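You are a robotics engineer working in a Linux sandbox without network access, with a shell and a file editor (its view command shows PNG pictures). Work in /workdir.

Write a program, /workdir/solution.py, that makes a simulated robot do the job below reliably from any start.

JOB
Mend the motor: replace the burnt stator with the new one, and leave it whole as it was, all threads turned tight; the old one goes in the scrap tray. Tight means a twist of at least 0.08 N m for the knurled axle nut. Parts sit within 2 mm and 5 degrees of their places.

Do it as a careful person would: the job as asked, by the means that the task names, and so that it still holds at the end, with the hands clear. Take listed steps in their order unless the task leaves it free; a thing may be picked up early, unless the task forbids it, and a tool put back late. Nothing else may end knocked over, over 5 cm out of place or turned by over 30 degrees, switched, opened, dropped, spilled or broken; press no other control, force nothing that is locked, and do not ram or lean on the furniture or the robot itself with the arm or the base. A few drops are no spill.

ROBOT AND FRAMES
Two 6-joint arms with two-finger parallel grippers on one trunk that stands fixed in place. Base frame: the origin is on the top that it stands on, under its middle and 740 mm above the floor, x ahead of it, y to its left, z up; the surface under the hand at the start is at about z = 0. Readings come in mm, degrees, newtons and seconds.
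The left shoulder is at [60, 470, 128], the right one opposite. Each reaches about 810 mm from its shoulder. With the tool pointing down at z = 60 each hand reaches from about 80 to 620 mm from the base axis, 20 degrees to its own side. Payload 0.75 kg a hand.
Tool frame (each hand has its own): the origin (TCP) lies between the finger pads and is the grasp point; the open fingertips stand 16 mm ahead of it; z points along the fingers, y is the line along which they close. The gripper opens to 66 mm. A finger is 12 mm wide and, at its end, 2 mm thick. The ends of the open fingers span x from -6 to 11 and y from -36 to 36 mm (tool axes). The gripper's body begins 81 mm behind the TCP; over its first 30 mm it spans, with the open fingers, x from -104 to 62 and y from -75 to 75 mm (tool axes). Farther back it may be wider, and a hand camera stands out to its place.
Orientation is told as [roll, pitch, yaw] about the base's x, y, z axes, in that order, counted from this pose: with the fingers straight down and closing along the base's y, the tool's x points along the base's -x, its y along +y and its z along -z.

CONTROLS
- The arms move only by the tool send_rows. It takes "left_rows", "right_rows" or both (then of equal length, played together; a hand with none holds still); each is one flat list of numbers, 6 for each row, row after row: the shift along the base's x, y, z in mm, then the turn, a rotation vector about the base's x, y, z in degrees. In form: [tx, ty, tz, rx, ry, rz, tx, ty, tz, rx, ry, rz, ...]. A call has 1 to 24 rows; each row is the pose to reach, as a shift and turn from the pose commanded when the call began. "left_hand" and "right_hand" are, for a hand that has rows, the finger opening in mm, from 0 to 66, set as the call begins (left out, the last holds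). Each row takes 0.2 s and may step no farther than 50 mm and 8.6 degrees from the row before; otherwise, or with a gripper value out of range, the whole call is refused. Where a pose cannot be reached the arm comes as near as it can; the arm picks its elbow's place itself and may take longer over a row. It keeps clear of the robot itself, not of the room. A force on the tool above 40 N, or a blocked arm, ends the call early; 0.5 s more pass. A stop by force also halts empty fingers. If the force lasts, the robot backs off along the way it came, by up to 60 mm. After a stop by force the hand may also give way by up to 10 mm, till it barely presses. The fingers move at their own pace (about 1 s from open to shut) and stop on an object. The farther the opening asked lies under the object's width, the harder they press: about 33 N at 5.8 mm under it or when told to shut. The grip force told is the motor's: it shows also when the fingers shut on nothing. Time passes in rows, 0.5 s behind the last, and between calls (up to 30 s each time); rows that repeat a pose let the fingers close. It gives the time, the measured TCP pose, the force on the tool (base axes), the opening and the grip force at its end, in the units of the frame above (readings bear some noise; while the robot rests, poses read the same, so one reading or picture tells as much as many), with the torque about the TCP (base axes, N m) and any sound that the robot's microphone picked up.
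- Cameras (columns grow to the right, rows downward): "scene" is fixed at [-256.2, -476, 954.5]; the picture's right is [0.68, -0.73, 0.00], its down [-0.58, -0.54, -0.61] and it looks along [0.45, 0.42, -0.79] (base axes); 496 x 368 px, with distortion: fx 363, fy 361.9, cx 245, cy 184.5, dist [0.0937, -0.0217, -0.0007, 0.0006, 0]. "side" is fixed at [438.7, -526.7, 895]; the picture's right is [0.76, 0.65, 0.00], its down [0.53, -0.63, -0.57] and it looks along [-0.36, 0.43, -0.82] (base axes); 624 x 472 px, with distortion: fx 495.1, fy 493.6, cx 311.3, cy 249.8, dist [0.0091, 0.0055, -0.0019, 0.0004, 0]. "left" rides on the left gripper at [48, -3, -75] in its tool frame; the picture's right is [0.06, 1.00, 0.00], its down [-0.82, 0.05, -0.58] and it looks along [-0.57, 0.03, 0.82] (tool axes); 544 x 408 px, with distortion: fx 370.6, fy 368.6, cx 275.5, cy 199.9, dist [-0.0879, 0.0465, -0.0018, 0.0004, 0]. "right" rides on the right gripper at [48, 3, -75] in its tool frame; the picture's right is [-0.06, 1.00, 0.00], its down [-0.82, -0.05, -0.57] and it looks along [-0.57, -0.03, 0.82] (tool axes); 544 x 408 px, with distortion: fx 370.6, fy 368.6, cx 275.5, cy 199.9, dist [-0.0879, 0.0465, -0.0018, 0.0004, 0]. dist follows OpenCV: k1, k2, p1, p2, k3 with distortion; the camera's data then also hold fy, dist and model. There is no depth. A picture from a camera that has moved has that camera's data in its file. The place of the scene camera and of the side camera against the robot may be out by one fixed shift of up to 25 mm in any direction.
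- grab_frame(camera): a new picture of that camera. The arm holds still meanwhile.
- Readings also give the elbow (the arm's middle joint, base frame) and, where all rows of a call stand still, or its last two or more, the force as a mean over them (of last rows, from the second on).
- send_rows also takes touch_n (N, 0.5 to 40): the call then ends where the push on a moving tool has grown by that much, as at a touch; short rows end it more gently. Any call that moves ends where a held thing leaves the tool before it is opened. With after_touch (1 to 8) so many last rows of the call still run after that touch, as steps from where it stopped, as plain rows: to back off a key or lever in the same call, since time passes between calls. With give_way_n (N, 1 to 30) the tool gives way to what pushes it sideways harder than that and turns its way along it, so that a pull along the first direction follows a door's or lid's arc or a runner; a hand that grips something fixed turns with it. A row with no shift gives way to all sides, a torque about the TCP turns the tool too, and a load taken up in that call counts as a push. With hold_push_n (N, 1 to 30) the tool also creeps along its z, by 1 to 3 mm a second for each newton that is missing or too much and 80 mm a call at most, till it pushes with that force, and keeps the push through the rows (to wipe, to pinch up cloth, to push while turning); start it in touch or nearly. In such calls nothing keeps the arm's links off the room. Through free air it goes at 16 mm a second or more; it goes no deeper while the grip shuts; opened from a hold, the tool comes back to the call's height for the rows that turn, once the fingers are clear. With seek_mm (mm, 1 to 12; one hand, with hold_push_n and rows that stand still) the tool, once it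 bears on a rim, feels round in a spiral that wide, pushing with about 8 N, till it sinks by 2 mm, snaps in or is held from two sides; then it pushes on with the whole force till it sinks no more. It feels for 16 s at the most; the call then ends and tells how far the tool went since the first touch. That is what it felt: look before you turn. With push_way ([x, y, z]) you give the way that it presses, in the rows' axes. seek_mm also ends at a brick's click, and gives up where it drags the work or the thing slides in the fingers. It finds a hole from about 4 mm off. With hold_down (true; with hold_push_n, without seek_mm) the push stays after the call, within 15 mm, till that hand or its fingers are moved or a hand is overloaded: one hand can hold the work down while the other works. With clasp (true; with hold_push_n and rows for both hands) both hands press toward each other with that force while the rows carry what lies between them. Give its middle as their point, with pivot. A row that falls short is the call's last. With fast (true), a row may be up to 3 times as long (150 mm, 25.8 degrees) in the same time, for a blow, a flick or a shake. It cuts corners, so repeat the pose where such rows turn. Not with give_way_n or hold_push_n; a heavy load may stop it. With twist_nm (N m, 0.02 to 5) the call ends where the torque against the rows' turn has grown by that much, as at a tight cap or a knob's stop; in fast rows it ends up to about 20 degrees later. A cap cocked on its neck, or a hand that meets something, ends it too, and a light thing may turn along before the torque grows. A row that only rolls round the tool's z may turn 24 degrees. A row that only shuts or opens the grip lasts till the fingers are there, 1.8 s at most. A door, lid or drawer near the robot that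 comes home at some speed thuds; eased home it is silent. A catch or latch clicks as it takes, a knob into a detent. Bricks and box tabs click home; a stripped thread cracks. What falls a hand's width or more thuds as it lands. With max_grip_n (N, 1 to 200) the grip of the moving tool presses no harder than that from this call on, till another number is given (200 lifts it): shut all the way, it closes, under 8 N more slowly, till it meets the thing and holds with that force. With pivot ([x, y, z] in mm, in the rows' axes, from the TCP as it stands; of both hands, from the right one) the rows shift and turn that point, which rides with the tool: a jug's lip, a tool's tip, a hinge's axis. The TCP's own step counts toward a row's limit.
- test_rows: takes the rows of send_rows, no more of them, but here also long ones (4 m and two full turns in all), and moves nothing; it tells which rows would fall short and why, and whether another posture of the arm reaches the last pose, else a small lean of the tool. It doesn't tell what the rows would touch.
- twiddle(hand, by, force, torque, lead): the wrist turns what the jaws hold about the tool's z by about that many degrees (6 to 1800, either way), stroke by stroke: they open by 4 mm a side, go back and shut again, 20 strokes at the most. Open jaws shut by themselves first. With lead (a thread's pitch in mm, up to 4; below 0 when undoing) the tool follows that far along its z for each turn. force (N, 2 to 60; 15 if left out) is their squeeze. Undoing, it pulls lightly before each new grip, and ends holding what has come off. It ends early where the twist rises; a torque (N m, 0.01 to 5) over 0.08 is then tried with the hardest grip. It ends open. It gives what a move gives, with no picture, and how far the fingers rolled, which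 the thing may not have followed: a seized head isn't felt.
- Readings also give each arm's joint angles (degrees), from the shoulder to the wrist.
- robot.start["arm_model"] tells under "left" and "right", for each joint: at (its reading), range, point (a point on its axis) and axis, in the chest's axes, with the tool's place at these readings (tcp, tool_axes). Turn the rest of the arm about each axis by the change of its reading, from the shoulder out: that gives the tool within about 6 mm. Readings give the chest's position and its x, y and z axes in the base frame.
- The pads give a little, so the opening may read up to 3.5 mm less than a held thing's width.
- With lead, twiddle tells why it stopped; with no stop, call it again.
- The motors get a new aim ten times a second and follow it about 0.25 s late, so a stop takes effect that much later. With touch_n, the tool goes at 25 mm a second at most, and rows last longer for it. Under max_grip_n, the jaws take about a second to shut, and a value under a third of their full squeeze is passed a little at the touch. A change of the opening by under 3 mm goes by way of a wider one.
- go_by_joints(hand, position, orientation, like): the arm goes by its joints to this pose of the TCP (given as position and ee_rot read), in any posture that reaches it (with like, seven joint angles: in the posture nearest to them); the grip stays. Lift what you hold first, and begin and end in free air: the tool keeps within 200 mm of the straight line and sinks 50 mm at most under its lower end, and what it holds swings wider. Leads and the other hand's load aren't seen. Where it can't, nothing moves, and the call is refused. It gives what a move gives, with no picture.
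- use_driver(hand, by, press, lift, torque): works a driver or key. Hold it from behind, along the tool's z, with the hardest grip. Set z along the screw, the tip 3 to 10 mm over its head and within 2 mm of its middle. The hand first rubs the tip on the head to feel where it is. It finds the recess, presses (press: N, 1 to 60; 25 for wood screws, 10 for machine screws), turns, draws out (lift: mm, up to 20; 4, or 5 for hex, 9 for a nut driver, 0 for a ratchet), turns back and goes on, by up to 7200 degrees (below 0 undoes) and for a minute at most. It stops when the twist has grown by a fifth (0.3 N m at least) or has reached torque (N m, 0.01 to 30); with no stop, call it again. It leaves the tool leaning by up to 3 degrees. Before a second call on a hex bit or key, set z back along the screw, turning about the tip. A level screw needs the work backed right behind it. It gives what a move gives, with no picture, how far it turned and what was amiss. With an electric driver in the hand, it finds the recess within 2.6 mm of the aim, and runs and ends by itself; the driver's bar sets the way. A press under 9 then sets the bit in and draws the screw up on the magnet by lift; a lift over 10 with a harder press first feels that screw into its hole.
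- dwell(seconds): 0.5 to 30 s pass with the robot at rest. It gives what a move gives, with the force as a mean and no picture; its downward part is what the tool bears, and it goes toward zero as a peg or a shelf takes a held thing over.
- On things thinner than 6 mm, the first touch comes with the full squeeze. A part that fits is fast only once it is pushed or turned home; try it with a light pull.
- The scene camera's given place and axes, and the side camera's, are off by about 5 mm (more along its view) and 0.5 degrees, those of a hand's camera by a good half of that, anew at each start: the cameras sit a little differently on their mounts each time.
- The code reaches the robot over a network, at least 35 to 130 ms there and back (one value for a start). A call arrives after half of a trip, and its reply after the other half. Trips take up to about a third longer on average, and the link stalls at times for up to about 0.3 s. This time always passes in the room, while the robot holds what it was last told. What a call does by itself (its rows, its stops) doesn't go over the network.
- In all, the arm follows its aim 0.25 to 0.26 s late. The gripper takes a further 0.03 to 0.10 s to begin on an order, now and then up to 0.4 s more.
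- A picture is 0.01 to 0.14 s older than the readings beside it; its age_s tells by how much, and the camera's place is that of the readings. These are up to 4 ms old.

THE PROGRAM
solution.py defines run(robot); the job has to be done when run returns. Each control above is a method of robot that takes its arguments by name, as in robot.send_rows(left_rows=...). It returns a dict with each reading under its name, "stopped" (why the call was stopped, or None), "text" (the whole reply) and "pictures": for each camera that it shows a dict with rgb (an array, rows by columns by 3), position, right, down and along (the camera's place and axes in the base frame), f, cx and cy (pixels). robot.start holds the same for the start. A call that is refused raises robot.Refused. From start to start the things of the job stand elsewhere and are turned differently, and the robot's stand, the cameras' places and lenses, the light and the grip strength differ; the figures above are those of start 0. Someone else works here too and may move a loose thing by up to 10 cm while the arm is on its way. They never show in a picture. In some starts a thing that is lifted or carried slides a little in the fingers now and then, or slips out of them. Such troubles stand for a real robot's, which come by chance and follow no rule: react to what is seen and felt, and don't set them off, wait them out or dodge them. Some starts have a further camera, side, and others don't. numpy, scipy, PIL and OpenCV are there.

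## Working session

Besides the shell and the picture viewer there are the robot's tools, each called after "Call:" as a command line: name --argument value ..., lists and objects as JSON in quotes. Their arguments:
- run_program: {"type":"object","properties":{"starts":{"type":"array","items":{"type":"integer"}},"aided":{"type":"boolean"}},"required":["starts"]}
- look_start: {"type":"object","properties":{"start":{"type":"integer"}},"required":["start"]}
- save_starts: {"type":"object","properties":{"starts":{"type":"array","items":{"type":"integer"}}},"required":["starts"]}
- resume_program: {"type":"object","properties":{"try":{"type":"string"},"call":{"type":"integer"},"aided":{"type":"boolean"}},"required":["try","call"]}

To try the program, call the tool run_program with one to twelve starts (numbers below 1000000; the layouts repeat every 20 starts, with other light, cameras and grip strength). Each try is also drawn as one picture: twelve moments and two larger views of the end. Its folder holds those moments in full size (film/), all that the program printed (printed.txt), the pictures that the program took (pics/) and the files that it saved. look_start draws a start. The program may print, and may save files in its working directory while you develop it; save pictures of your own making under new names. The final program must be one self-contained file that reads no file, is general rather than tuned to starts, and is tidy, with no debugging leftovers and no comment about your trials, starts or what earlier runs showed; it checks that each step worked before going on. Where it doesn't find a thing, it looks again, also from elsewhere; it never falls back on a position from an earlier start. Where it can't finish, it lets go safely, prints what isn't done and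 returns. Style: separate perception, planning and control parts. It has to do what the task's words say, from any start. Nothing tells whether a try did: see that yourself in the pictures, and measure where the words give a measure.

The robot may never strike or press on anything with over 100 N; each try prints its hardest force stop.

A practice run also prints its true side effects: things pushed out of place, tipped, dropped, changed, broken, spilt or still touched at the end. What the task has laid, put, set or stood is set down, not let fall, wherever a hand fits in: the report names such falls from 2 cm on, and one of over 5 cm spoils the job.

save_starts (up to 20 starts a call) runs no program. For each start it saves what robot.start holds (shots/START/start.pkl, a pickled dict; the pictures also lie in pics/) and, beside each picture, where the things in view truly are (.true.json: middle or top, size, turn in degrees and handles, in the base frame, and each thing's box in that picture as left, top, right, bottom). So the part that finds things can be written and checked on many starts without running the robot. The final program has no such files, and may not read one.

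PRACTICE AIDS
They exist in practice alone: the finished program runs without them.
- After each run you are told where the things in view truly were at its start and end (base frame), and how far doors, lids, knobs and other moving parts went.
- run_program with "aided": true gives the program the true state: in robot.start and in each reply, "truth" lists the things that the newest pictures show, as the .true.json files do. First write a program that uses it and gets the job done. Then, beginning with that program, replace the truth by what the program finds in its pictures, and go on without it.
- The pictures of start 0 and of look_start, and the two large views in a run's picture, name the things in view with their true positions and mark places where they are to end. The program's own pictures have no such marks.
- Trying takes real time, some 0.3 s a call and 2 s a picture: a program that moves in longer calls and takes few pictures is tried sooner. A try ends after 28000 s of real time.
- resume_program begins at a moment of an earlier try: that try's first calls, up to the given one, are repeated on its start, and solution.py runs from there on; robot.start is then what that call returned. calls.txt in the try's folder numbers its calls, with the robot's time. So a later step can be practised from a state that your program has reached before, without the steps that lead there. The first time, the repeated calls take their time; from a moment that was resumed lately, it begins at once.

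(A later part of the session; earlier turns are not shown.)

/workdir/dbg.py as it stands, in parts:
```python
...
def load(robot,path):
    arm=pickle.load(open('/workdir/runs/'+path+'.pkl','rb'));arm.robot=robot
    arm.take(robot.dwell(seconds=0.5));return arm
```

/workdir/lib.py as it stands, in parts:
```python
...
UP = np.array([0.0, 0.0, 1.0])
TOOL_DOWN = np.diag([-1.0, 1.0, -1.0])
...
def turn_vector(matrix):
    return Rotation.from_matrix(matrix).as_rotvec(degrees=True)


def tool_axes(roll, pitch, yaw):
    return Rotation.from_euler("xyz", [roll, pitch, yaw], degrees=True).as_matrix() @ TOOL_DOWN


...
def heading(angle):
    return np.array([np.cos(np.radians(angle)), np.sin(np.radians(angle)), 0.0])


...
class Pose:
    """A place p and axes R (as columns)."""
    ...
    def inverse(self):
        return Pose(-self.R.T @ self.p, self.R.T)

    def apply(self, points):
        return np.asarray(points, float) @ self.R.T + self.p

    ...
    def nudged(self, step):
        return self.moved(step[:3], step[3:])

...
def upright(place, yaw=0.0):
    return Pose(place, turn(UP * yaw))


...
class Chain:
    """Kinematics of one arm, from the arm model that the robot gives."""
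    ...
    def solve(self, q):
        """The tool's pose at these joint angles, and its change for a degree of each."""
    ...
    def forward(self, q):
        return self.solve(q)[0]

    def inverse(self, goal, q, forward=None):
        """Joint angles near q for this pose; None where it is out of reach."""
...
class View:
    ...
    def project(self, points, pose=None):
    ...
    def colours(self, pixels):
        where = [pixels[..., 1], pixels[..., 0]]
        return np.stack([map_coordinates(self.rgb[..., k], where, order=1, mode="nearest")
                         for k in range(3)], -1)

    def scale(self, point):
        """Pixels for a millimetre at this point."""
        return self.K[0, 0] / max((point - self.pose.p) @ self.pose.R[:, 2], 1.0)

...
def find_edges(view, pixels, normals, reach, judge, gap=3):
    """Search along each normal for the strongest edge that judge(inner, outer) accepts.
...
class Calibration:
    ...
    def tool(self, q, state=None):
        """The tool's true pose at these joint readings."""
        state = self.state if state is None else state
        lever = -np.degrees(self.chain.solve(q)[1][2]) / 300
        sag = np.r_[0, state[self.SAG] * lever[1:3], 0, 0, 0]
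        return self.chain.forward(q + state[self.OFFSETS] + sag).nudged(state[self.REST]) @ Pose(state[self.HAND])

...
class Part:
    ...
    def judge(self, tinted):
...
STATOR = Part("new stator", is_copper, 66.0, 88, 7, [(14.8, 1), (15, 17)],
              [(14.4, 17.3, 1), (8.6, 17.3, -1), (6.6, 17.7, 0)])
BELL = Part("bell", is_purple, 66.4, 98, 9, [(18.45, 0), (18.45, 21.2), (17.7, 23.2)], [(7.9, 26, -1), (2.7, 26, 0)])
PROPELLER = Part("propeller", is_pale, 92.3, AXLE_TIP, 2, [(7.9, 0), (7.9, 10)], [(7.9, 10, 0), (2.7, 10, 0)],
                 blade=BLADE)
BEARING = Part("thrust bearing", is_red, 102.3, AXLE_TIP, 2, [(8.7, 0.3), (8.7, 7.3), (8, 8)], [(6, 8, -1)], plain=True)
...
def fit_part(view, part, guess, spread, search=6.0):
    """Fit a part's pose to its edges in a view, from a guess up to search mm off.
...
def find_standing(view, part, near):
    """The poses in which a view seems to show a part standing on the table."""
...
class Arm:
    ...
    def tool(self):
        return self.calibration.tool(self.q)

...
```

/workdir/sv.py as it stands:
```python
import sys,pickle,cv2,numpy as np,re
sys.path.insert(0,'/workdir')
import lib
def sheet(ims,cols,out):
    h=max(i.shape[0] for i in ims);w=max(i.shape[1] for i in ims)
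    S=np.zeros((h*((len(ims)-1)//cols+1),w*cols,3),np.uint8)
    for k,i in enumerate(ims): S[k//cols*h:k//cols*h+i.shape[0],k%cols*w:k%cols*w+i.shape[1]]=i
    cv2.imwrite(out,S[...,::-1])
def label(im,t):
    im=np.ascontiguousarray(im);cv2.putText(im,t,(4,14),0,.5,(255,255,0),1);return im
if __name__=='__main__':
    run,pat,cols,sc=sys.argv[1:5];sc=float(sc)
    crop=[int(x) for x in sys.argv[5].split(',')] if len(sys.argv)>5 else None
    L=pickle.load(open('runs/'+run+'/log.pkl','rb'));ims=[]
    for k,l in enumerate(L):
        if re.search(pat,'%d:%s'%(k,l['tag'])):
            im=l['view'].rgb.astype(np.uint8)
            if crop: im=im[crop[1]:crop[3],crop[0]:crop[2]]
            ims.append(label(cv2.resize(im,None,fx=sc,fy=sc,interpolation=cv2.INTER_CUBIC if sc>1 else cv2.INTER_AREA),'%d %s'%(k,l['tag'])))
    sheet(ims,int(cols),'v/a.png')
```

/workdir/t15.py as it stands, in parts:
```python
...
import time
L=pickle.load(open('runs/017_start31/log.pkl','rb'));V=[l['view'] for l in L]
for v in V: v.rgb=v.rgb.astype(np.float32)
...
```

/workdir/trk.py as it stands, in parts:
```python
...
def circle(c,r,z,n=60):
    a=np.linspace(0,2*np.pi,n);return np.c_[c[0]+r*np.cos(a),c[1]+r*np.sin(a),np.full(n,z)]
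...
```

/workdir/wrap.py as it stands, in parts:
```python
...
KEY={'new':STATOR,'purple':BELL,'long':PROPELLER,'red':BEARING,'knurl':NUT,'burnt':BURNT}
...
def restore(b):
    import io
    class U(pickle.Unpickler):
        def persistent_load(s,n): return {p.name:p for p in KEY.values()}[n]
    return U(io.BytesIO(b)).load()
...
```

View /workdir/v/a.png

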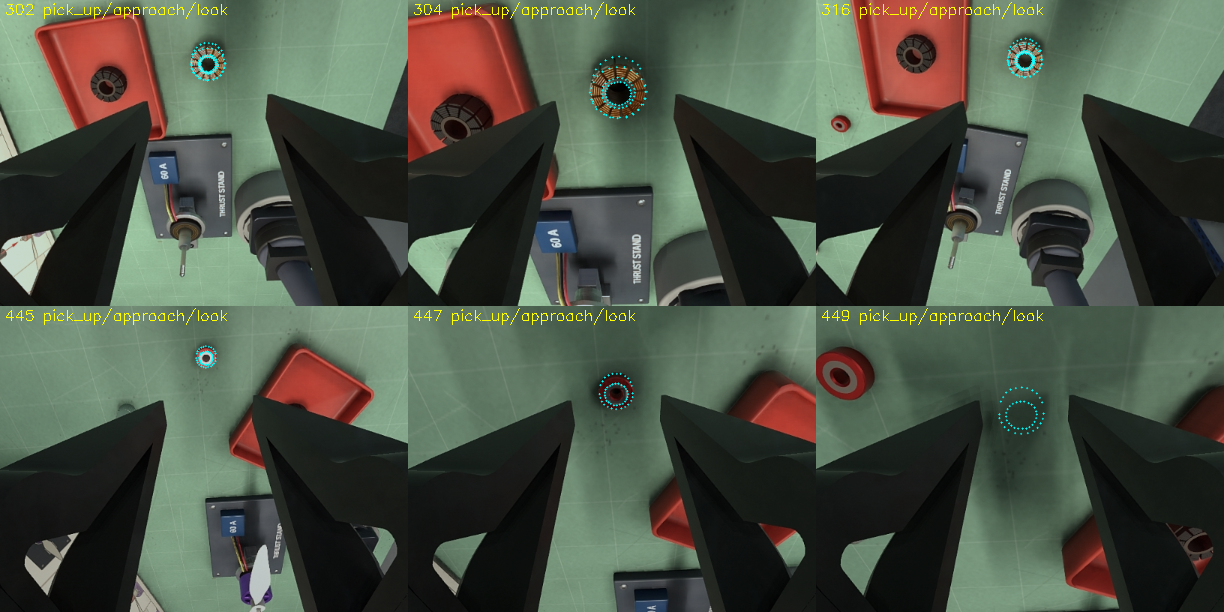

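```bash
cd /workdir && cat > fs.py <<'E'
"""fit scores over logged views, started from the truth"""
import pickle,numpy as np,cv2,glob,sys,collections
from lib import *
import wrap as W
def logs(pat):
    for run in sorted(glob.glob('runs/'+pat)):
        try: L=pickle.load(open(run+'/log.pkl','rb'))
        except Exception: continue
        for l in L: l['view'].rgb=l['view'].rgb.astype(np.float32)
        yield run,L
def truth(l,part):
    for t in l['truth'] or []:
        if 'centre' in t and W.KEY.get(t['name'].split()[0].replace('knurled','knurl')) is part: return t
def axle(L):
    for l in L:
        t=truth(l,BELL)
        if t: return np.array(t['centre'])*[1,1,0]
E
python3 - <<'E'
from fs import *
np.set_printoptions(linewidth=200,suppress=True,precision=2)
for run,L in logs('024_start42'):
    for l in L:
        if l['n']>448: 
            g=l.get('loose',{}).get('thrust bearing');print(l['tag'],l['view'].pose.p.round(),g and g.p.round(),[p.p.round() for p in find_standing(l['view'],BEARING,l['view'].pose.p*[1,1,0])])
S=collections.defaultdict(list)
for run,L in logs('02[34]_*'):
    ax=axle(L)
    for l in L:
        if 'stand' not in l or 'approach/look' not in l['tag']: continue
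        for part in(STATOR,BELL,PROPELLER,BEARING):
            t=truth(l,part)
            if not t or t['centre'][2]>30: continue
            p=np.array(t['centre'])*[1,1,0]+l['stand'].p-ax
            if np.linalg.norm((l['tool'].p-p)[:2])>35: continue
            pose,share,count=fit_part(l['view'],part,upright(p,t.get('turned',t.get('yaw',0))),[6,6,0,0,0,6*(part is PROPELLER)],8)
            h=l['tool'].p[2]-16-part.height
            S[part.name,0 if h>100 else 1 if h>28 else 2].append(share)
for k in sorted(S): print(k,np.array(S[k]))
print(t)
E
```

```text
449 pick_up/approach/look [ 145. -275.  103.] [ 148. -226.   -3.] [array([ 211., -247.,    0.])]
454 pick_up/approach/look [ 211. -316.  257.] [ 211. -247.    0.] []
459 pick_up/approach/search/sweep [ 323. -517.  390.] None []
462 pick_up/approach/search/sweep [ 226. -395.  389.] None []
465 pick_up/approach/search/sweep [  58. -336.  389.] None [array([ 210., -249.,    0.])]
469 pick_up/approach/look [ 209. -319.  253.] [ 210. -249.    0.] []
474 pick_up/approach/search/sweep [ 319. -516.  390.] None []
477 pick_up/approach/search/sweep [ 226. -394.  390.] None []
480 pick_up/approach/search/sweep [  57. -340.  390.] None [array([ 210., -249.,    0.])]
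484 pick_up/approach/look [ 208. -319.  254.] [ 210. -249.    0.] [array([ 211., -250.,    0.])]
489 pick_up/approach/search/sweep [ 322. -517.  391.] None []
492 pick_up/approach/search/sweep [ 228. -394.  389.] None []
495 pick_up/approach/search/sweep [  56. -338.  391.] None [array([ 211., -249.,    0.])]
499 pick_up/approach/look [ 210. -318.  252.] [ 211. -249.    0.] []
('bell', 0) [0.91 0.91 0.94 0.85 0.93 0.91 0.9 ]
('bell', 1) [0.88 0.92 0.93 0.88 0.94 0.81 0.76]
('bell', 2) [0.78 0.86 0.91 0.88 0.87 0.83]
('new stator', 0) [0.76 0.81 0.71 0.71 0.74 0.73 0.66 0.71 0.78 0.77]
('new stator', 1) [0.63 0.7  0.48 0.56 0.57 0.55 0.58 0.61 0.67 0.56]
('new stator', 2) [0.5  0.53 0.5  0.5  0.48 0.48 0.55 0.59 0.5 ]
('propeller', 0) [0.95 0.95 0.95 0.97 0.96]
('propeller', 1) [0.98 0.96 0.98 0.98 0.98]
('propeller', 2) [0.94 0.91 0.93 0.93 0.89]
('thrust bearing', 0) [0.88 0.87 0.85 0.33 0.45 0.51 0.49 0.85 0.61]
('thrust bearing', 1) [0.8  0.89 0.8  0.84 0.92]
('thrust bearing', 2) [0.8  0.86 0.83 0.9 ]
{'name': 'red thrust bearing', 'centre': [158.0, 30.0, 107.0], 'size': [18.0, 18.0, 8.0], 'yaw': -90.0, 'tilt': 0, 'foot_top_z': [103.0, 111.0]}
```

```bash
cd /workdir && cat >> fs.py <<'E'
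from sv import sheet,label
def zoom(v,part,pose,size=300,text='',draw=True):
    c=v.project(pose.apply(UP*part.height/2));r=v.scale(pose.p)*(part.radius+9);k=size/(2*r)
    M=np.array([[k,0,size/2-k*c[0]],[0,k,size/2-k*c[1]]])
    im=cv2.warpAffine(np.clip(v.rgb*1.3,0,255).astype(np.uint8),M,(size,size),flags=cv2.INTER_CUBIC)
    if draw:
        points,normals,tinted=part.edges(v,pose);pix=v.project(pose.apply(points))
        found,edges=find_edges(v,pix,normals,2,part.judge(tinted),gap=2)
        good=found&(np.abs(((pix-edges)*normals).sum(1))<1)
        for u,g in zip(pix,good): cv2.circle(im,tuple(np.round(u*k+M[:,2]).astype(int)),1,(0,255,255) if g else (255,0,255),-1)
    return label(im,text)
E
python3 - <<'E'
from fs import *
ims=[]
for run,L in logs('024_start4[12]'):
    ax=axle(L)
    for l in L:
        if '41' in run and l['n'] in(302,304) or '42' in run and l['n'] in (454,469,315,317,319):
            part=BEARING if l['n']>440 else STATOR;t=truth(l,part)
            if not t or 'stand' not in l: continue
            pose,share,count=fit_part(l['view'],part,upright(np.array(t['centre'])*[1,1,0]+l['stand'].p-ax),[6,6,0,0,0,0],8)
            ims+=[zoom(l['view'],part,pose,text='%d %.2f'%(l['n'],share)),zoom(l['view'],part,pose,draw=False)]
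            if part is BEARING: print(l['view'].colours(l['view'].project(pose.apply([heading(a)*7.5+UP*8 for a in range(0,360,90)]))).round())
sheet(ims[:12],4,'v/a.png')
E
```

```text
[[186.  96.  91.]
 [192. 118. 114.]
 [198. 141. 135.]
 [195. 119. 115.]]
[[199. 101.  95.]
 [205. 126. 119.]
 [211. 150. 143.]
 [210. 105. 100.]]
```

View /workdir/v/a.png

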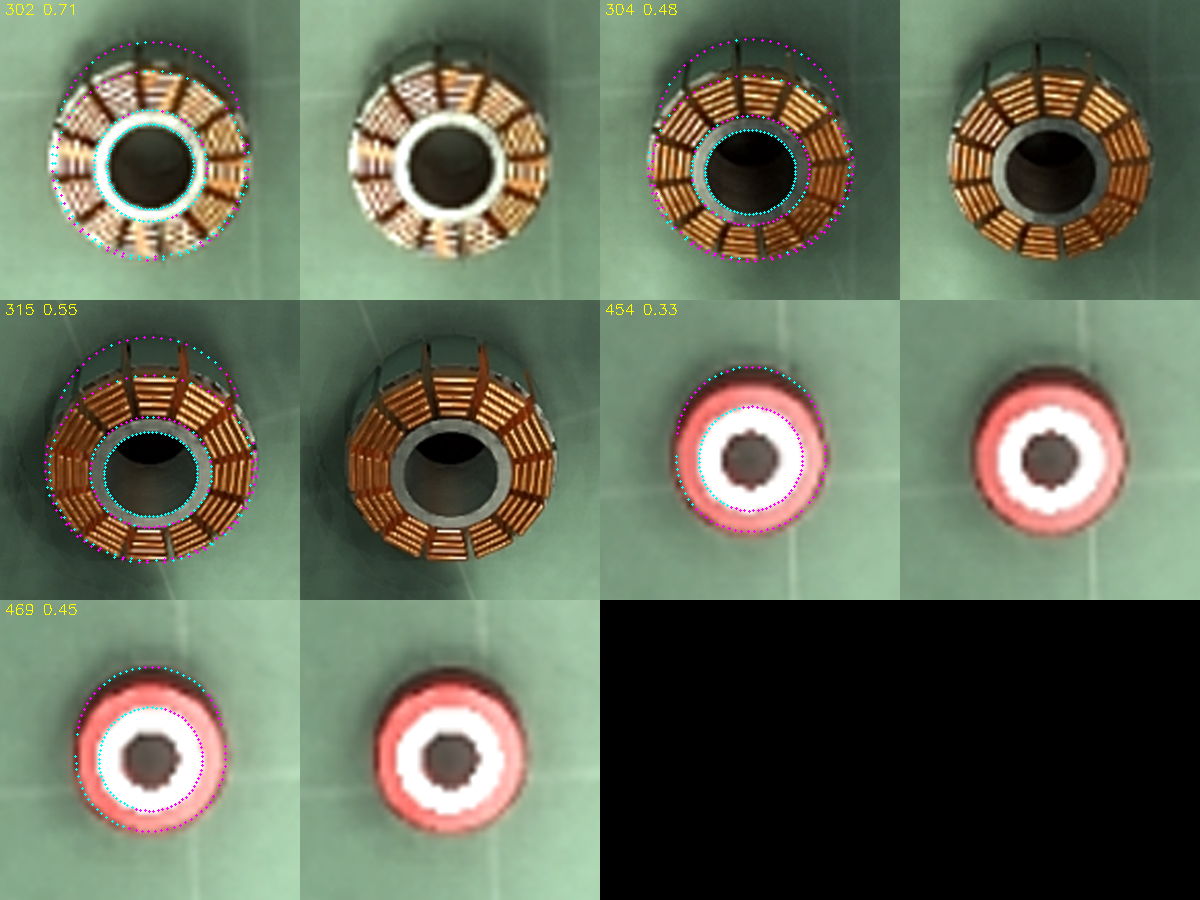

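```bash
cd /workdir && cat > jm.py <<'E'
"""joint aims and readings of logged runs"""
import pickle,numpy as np,glob
from lib import *
np.set_printoptions(linewidth=200,suppress=True,precision=2,floatmode='fixed',sign=' ')
def table(run):
    C=[c for c in pickle.load(open(run+'/calls.pkl','rb')) if c['name']=='send_rows' and 'right_rows' in c['args']]
    s=int(run.split('start')[1])%20;st=pickle.load(open('shots/%d/start.pkl'%s,'rb'))
    import wrap as W
    ch=W.restore(next(iter(pickle.load(open(run+'/states.pkl','rb')).values()))).arm.chain
    cmd=Pose(ch.tool.p,tool_axes(*-turn_vector(ch.tool.R@TOOL_DOWN.T)));out=[]
    for c in C:
        r=c['reply'];q=np.array(r['right_joint angles'])[Chain.JOINTS];q=ch.inverse(Pose(r['right_position'],tool_axes(*r['right_ee_rot'])),q)
        rows=np.array(c['args']['right_rows']).reshape(-1,6);aims=[ch.inverse(cmd.nudged(x),q) if k>=len(rows)-2 else None for k,x in enumerate(rows)]
        cmd=cmd.nudged(rows[-1])
        if r.get('stopped'): cmd=ch.forward(q)
        out.append(dict(n=c['n'],where=c['where'],q=q,aim=aims[-1] if not r.get('stopped') else q,rows=len(rows),F=np.array(r['right_force']),held=c['held'],lever=-np.degrees(ch.solve(q)[1][2]),t=r['time_s']))
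    return out
if __name__=='__main__':
    T={r:table(r) for r in sorted(glob.glob('runs/024*'))};pickle.dump(T,open('jm.pkl','wb'))
E
python3 jm.py; python3 - <<'E'
from jm import *
T=pickle.load(open('jm.pkl','rb'))
for j in range(6):
  print('joint',j)
  for run,L in T.items():
    R=[]
    for a,b in zip(L,L[1:]):
        w=b['where'].split('/')
        if ('glide' in w or w[-1]=='settle' or w[-2:]==['move','move']) and 'around_nut' not in w:
            dq=b['q'][j]-a['q'][j];da=b['aim'][j]-a['aim'][j]
            if 0.15<abs(dq)<4 and dq*da>0 and b['rows']<6: R.append((b['aim'][j]-b['q'][j],np.sign(dq),b['lever'][j]/300,abs(dq)))
    R=np.array(R);A=np.c_[np.ones(len(R)),R[:,1],R[:,2]-R[:,2].mean(),R[:,1]*np.minimum(R[:,3],1.5)]
    k=np.linalg.lstsq(A,R[:,0],rcond=None)[0];r=R[:,0]-A@k
    print('  ',run[-2:],len(R),'off,half,lever,speed',k,'sd %.2f'%r.std(),'+: %.2f -: %.2f'%(r[R[:,1]>0].std(),r[R[:,1]<0].std()))
E
```

```text
joint 0
   40 65 off,half,lever,speed [-0.18  0.05  0.00  0.18] sd 0.20 +: 0.23 -: 0.17
   41 44 off,half,lever,speed [-0.08  0.11  0.00  0.20] sd 0.24 +: 0.29 -: 0.20
   42 54 off,half,lever,speed [-0.01  0.11  0.00  0.08] sd 0.21 +: 0.22 -: 0.18
   43 43 off,half,lever,speed [-0.22  0.15  0.00 -0.02] sd 0.20 +: 0.22 -: 0.17
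   44 20 off,half,lever,speed [-0.39  0.18  0.00 -0.12] sd 0.25 +: 0.15 -: 0.32
   45 60 off,half,lever,speed [-0.15  0.10  0.00  0.00] sd 0.19 +: 0.21 -: 0.17
joint 1
   40 87 off,half,lever,speed [-0.53  1.13 -0.67 -0.02] sd 0.16 +: 0.15 -: 0.22
   41 67 off,half,lever,speed [-0.55  0.95 -0.77  0.17] sd 0.31 +: 0.34 -: 0.19
   42 77 off,half,lever,speed [-0.69  1.20 -0.66 -0.02] sd 0.28 +: 0.29 -: 0.22
   43 93 off,half,lever,speed [-0.77  1.18 -0.97 -0.04] sd 0.23 +: 0.22 -: 0.28
   44 29 off,half,lever,speed [-0.87  1.24 -0.77 -0.14] sd 0.27 +: 0.27 -: 0.26
   45 86 off,half,lever,speed [-0.84  1.11 -1.04  0.13] sd 0.31 +: 0.30 -: 0.33
joint 2
   40 108 off,half,lever,speed [-0.73  0.31 -1.05  0.16] sd 0.35 +: 0.36 -: 0.33
   41 61 off,half,lever,speed [-0.18  0.37  0.61 -0.06] sd 0.35 +: 0.36 -: 0.32
   42 94 off,half,lever,speed [-0.13  0.31  1.13 -0.05] sd 0.37 +: 0.37 -: 0.37
   43 100 off,half,lever,speed [-0.42  0.31 -0.47  0.04] sd 0.32 +: 0.31 -: 0.35
   44 29 off,half,lever,speed [-0.01  0.58 -0.26 -0.02] sd 0.35 +: 0.35 -: 0.36
   45 80 off,half,lever,speed [ 0.04  0.26  0.76  0.23] sd 0.29 +: 0.31 -: 0.24
joint 3
   40 93 off,half,lever,speed [  0.18   0.05  32.33   0.20] sd 0.21 +: 0.19 -: 0.23
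   41 51 off,half,lever,speed [-0.10  0.15 -3.17 -0.17] sd 0.14 +: 0.13 -: 0.15
   42 79 off,half,lever,speed [-0.07  0.29 14.09 -0.51] sd 0.13 +: 0.12 -: 0.13
   43 88 off,half,lever,speed [ 0.06  0.24 15.21 -0.38] sd 0.10 +: 0.10 -: 0.11
   44 22 off,half,lever,speed [ 0.19  0.12 -0.57 -0.11] sd 0.11 +: 0.14 -: 0.08
   45 72 off,half,lever,speed [ 0.25  0.26 -2.14 -0.47] sd 0.12 +: 0.13 -: 0.11
joint 4
   40 106 off,half,lever,speed [ 0.25  0.23  6.71  0.09] sd 0.35 +: 0.35 -: 0.34
   41 60 off,half,lever,speed [-0.59  0.30 -5.49 -0.03] sd 0.43 +: 0.36 -: 0.44
   42 96 off,half,lever,speed [-0.53  0.28 -3.73 -0.10] sd 0.31 +: 0.27 -: 0.32
   43 114 off,half,lever,speed [-0.28  0.22  2.98 -0.01] sd 0.28 +: 0.26 -: 0.29
   44 31 off,half,lever,speed [-0.50  0.40 14.14 -0.06] sd 0.29 +: 0.32 -: 0.28
   45 92 off,half,lever,speed [-0.74  0.17 -3.43  0.10] sd 0.40 +: 0.37 -: 0.41
joint 5
   40 88 off,half,lever,speed [     0.01      0.15 -78134.72     -0.05] sd 0.27 +: 0.25 -: 0.29
   41 56 off,half,lever,speed [    0.17     0.27 25991.96    -0.13] sd 0.26 +: 0.27 -: 0.26
   42 99 off,half,lever,speed [   -0.02     0.28 -5937.07    -0.28] sd 0.21 +: 0.23 -: 0.20
   43 90 off,half,lever,speed [   -0.11     0.25 -3645.86    -0.14] sd 0.20 +: 0.20 -: 0.20
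   44 28 off,half,lever,speed [  -0.31    0.41 -414.37   -0.36] sd 0.34 +: 0.29 -: 0.42
   45 96 off,half,lever,speed [  -0.13    0.26 7274.01   -0.24] sd 0.27 +: 0.27 -: 0.28
```

```bash
cd /workdir && python3 - <<'E'
from jm import *
T=pickle.load(open('jm.pkl','rb'))
L=T['runs/024_start43']
for a,b in zip(L,L[1:]):
    if 322<=b['n']<=352 or 378<=b['n']<=400: print(b['n'],'/'.join(b['where'].split('/')[-2:]).ljust(15),b['rows'],'daim',(b['aim']-a['aim'])[[1,2,4]],'dq',(b['q']-a['q'])[[1,2,4]],'lag',(b['aim']-b['q'])[:5],b['F'].round())
E
```

```text
322 rise/move       5 daim [-5.83 -3.17  6.67] dq [-4.75 -2.54  6.27] lag [-0.22 -0.82 -0.68  0.05 -0.27] [ 1.00 -0.00 -8.00]
323 move/move       7 daim [-10.89 -17.06  26.84] dq [-10.62 -17.19  26.84] lag [-0.07 -1.09 -0.55 -0.00 -0.27] [ 1.00  1.00 -6.00]
324 move/move       8 daim [ 15.03 -12.17   0.90] dq [ 13.41 -11.36   0.27] lag [ 0.24  0.52 -1.37 -0.18  0.37] [-2.00 -8.00 -5.00]
325 move/move       1 daim [-2.20 -0.59  0.63] dq [-0.15 -1.06  0.75] lag [-0.33 -1.53 -0.90  0.02  0.25] [ 1.00  2.00 -6.00]
326 approach/grip   4 daim [-0.00 -0.00  0.00] dq [-0.12 -0.20  0.18] lag [-0.34 -1.41 -0.70  0.03  0.07] [ 2.00  2.00 -6.00]
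328 move/move       6 daim [ 11.19  11.44 -19.89] dq [  8.98  10.78 -19.27] lag [-0.05  0.81 -0.04  0.31 -0.54] [ 2.00  1.00  5.00]
330 move/move       2 daim [ 4.94  2.30 -7.47] dq [ 4.86  2.47 -7.41] lag [-0.18  0.88 -0.21  0.36 -0.60] [ 1.00  2.00  5.00]
332 glide/move      1 daim [ 0.64  0.20 -0.85] dq [ 0.81  0.09 -0.82] lag [-0.48  0.72 -0.10  0.46 -0.64] [ 1.00  2.00  5.00]
333 glide/move      1 daim [ 0.84  0.50 -1.38] dq [ 0.77  0.60 -1.54] lag [-0.35  0.80 -0.20  0.22 -0.47] [-1.00  2.00  5.00]
334 glide/move      1 daim [ 0.50  0.27 -0.76] dq [ 0.49  0.23 -0.58] lag [-0.08  0.81 -0.15 -0.26 -0.66] [ 1.00  2.00  5.00]
335 glide/move      1 daim [ 0.38  0.20 -0.59] dq [ 0.40  0.32 -0.96] lag [-0.17  0.79 -0.27 -0.12 -0.29] [ 1.00  2.00  6.00]
336 pick_up/settle  1 daim [-0.60 -1.13  0.55] dq [ 0.06 -0.41  0.49] lag [-0.23  0.12 -0.99 -0.09 -0.23] [-1.00 -4.00  1.00]
337 close_on/grip   7 daim [ 0.00 -0.00  0.00] dq [ 0.04 -0.10 -0.08] lag [-0.19  0.09 -0.88 -0.07 -0.15] [-0.00 -3.00 -0.00]
338 rise/move       8 daim [-4.93 -2.39  5.65] dq [-3.49 -2.20  5.35] lag [-0.24 -1.36 -1.07  0.07  0.15] [-0.00 -0.00 -8.00]
340 move/move       7 daim [ -8.93 -15.52  24.05] dq [ -8.57 -15.92  24.49] lag [-0.22 -1.72 -0.66  0.18 -0.30] [ 1.00  0.00 -8.00]
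341 move/move       7 daim [ 37.23 -50.70  14.77] dq [ 35.02 -49.50  13.87] lag [-0.11  0.49 -1.87  0.18  0.60] [ -3.00 -17.00  -8.00]
342 move/move       1 daim [ 0.01 -0.80  0.81] dq [ 0.61 -1.81  1.30] lag [-0.13 -0.11 -0.86 -0.25  0.11] [ -3.00 -20.00  -7.00]
344 move/move       3 daim [-2.27  6.08 -5.45] dq [ 0.05  5.44 -5.09] lag [-0.32 -2.42 -0.22  0.18 -0.26] [  4.00  22.00   3.00]
346 glide/move      2 daim [ 2.18  4.82 -4.78] dq [-0.17  5.20 -5.16] lag [-0.02 -0.07 -0.60 -0.08  0.12] [-0.00 -2.00  1.00]
347 glide/move      1 daim [ 0.28  1.11 -1.21] dq [ 0.31  0.44 -0.43] lag [-0.11 -0.10  0.07  0.19 -0.66] [-1.00 -1.00  2.00]
348 glide/move      1 daim [ 0.09  0.90 -1.13] dq [-0.02  1.52 -1.78] lag [-0.29  0.01 -0.55  0.05 -0.01] [ 1.00  3.00  3.00]
349 glide/move      1 daim [ 0.16 -0.55  0.13] dq [ 0.16 -0.02  0.03] lag [-0.03  0.02 -1.08 -0.05  0.09] [ -2.00 -11.00  -1.00]
350 lower/move      1 daim [ 0.11  1.39 -0.90] dq [ 0.41 -0.07 -0.12] lag [-0.13 -0.28  0.38  0.20 -0.69] [ 0.00  2.00  5.00]
351 lower/move      1 daim [-2.11  0.42 -0.51] dq [-0.14  0.92 -0.87] lag [-0.34 -2.25 -0.11  0.21 -0.32] [  4.00  20.00   2.00]
352 lower/move      1 daim [ 2.30  0.41 -0.51] dq [-0.02  0.57 -0.76] lag [-0.36  0.06 -0.27  0.18 -0.08] [ 1.00  4.00  4.00]
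378 pick_up/settle  1 daim [-0.20 -0.93  0.71] dq [ 0.06 -0.65  0.60] lag [-0.03 -0.53 -0.42 -0.24 -0.70] [-4.00 -6.00 -4.00]
379 pick_up/settle  1 daim [-0.05  0.91 -0.22] dq [-0.04  0.27 -0.23] lag [-0.07 -0.54  0.22 -0.16 -0.69] [ 2.00  6.00  2.00]
380 close_on/grip   7 daim [-0.00  0.00 -0.00] dq [-0.00  0.24 -0.17] lag [-0.03 -0.53 -0.02 -0.07 -0.52] [ 3.00  8.00  5.00]
381 rise/move       9 daim [-4.63 -3.11  5.86] dq [-3.44 -2.15  5.23] lag [ 0.01 -1.73 -0.98 -0.01  0.12] [-0.00  0.00 -8.00]
383 move/move       7 daim [ -7.85 -15.02  22.46] dq [ -7.76 -15.18  22.94] lag [ 0.10 -1.82 -0.82 -0.02 -0.37] [ 0.00  0.00 -7.00]
384 move/move       19 daim [ 30.93 -43.47  14.90] dq [ 29.04 -43.33  14.41] lag [ 0.03  0.07 -0.95  0.17  0.12] [ -4.00 -20.00  -8.00]
385 move/move       1 daim [-2.25  1.21  0.18] dq [ 0.03 -0.03  0.61] lag [-0.25 -2.20  0.29  0.13 -0.31] [  1.00  11.00   1.00]
387 move/move       3 daim [-1.14  5.98 -5.71] dq [-0.79  6.10 -5.55] lag [-0.28 -2.56  0.17 -0.07 -0.47] [  3.00  23.00   5.00]
389 glide/move      1 daim [-0.26  3.32 -3.55] dq [-0.29  3.29 -3.47] lag [-0.27 -2.53  0.19  0.19 -0.55] [  4.00  21.00   3.00]
390 glide/move      1 daim [ 2.28  1.21 -1.37] dq [-0.05  1.50 -1.64] lag [-0.26 -0.20 -0.10  0.09 -0.28] [-1.00 -2.00  2.00]
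391 glide/move      1 daim [ 0.22  0.66 -0.72] dq [ 0.27  0.22 -0.23] lag [-0.27 -0.26  0.34 -0.03 -0.78] [-1.00 -4.00  2.00]
392 glide/move      1 daim [-0.00  0.54 -0.76] dq [ 0.06  0.75 -1.01] lag [-0.30 -0.32  0.14  0.40 -0.53] [ 0.00  5.00  4.00]
393 lower/move      1 daim [ 0.15  0.72 -0.81] dq [-0.04  0.81 -0.91] lag [-0.24 -0.13  0.05  0.09 -0.43] [ 0.00  4.00  6.00]
394 lower/move      1 daim [ 0.07  0.46 -0.53] dq [ 0.12  0.26 -0.41] lag [ 0.02 -0.18  0.24 -0.15 -0.55] [ 0.00  0.00  4.00]
395 lower/move      1 daim [ 0.07  0.45 -0.52] dq [-0.00  0.66 -0.78] lag [-0.07 -0.10  0.03  0.02 -0.30] [ 2.00  5.00  5.00]
396 lower/move      1 daim [ 0.08  0.44 -0.52] dq [ 0.02  0.40 -0.41] lag [-0.35 -0.03  0.07  0.48 -0.40] [ 0.00  2.00  3.00]
397 lower/move      1 daim [ 0.09  0.43 -0.51] dq [ 0.22  0.16 -0.26] lag [-0.35 -0.17  0.35  0.39 -0.65] [ 0.00  4.00  4.00]
398 lower/move      1 daim [ 0.09  0.42 -0.51] dq [ 0.09  0.33 -0.41] lag [-0.30 -0.16  0.43  0.27 -0.76] [ 1.00  4.00  5.00]
399 lower/move      1 daim [ 0.10  0.41 -0.51] dq [ 0.00  1.08 -1.28] lag [-0.24 -0.06 -0.24 -0.18  0.02] [ 0.00  8.00  5.00]
400 lower/move      1 daim [ 0.10 -0.60 -0.15] dq [-0.00  0.04 -0.07] lag [-0.08  0.04 -0.88  0.12 -0.06] [ -2.00 -10.00  -0.00]
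```

```bash
cd /workdir && python3 - <<'E'
from jm import *
import wrap as W
T=pickle.load(open('jm.pkl','rb'))
ch=W.restore(next(iter(pickle.load(open('runs/024_start43/states.pkl','rb')).values()))).arm.chain
R=[]
for run,L in T.items():
    for a,b,c in zip(L,L[1:],L[2:]):
        w=c['where']
        if 'glide' in w or 'lower/move' in w or w.endswith('move/move') or 'settle' in w:
            d1=b['q'][2]-a['q'][2];d2=c['q'][2]-b['q'][2]
            if d1*d2>0 and abs(d1)>0.1 and abs(d2)>0.06 and c['F'][2]<8 and (c['aim'][2]-b['aim'][2])*d2>0:
                step=np.linalg.norm(ch.forward(c['aim']).p-ch.forward(b['aim']).p)
                R.append((step,c['rows'],(c['aim']-c['q'])[2]-(b['aim']-b['q'])[2],(c['aim']-c['q'])[[2,4]].sum()-(b['aim']-b['q'])[[2,4]].sum()))
R=np.array(R)
for lo,hi in((0,2),(2,3),(3,4),(4,6),(6,10),(10,20),(20,50),(50,500)):
    m=(R[:,0]>=lo)&(R[:,0]<hi);print(lo,hi,m.sum(),'rms elbow %.2f  elbow+wrist %.2f'%(np.sqrt(np.mean(R[m,2]**2)),np.sqrt(np.mean(R[m,3]**2))),'rows',R[m,1].mean())
# calls in which only j6 is commanded, or nothing
for kind in('around_nut/roll','release/grip','approach/grip','take_off/grip'):
    D=np.array([b['q']-a['q']-(b['aim']-a['aim']) for L in T.values() for a,b in zip(L,L[1:]) if b['where'].endswith(kind)]);print(kind,len(D),D.std(0))
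E
```

```text
0 2 14 rms elbow 0.19  elbow+wrist 0.16 rows 1.0
2 3 14 rms elbow 0.24  elbow+wrist 0.12 rows 1.0
3 4 66 rms elbow 0.21  elbow+wrist 0.14 rows 1.121212121212121
4 6 55 rms elbow 0.36  elbow+wrist 0.16 rows 1.1272727272727272
6 10 101 rms elbow 0.34  elbow+wrist 0.22 rows 1.118811881188119
10 20 144 rms elbow 0.41  elbow+wrist 0.36 rows 1.9166666666666667
20 50 99 rms elbow 0.37  elbow+wrist 0.21 rows 2.101010101010101
50 500 142 rms elbow 0.60  elbow+wrist 0.45 rows 7.936619718309859
around_nut/roll 119 [ 0.2  0.1  0.3  0.5  0.4  0.4]
release/grip 42 [ 0.1  0.0  0.1  0.2  0.2  0.2]
approach/grip 29 [ 0.1  0.1  0.2  0.1  0.2  0.1]
take_off/grip 22 [ 0.1  0.2  0.1  0.1  0.2  0.3]
```

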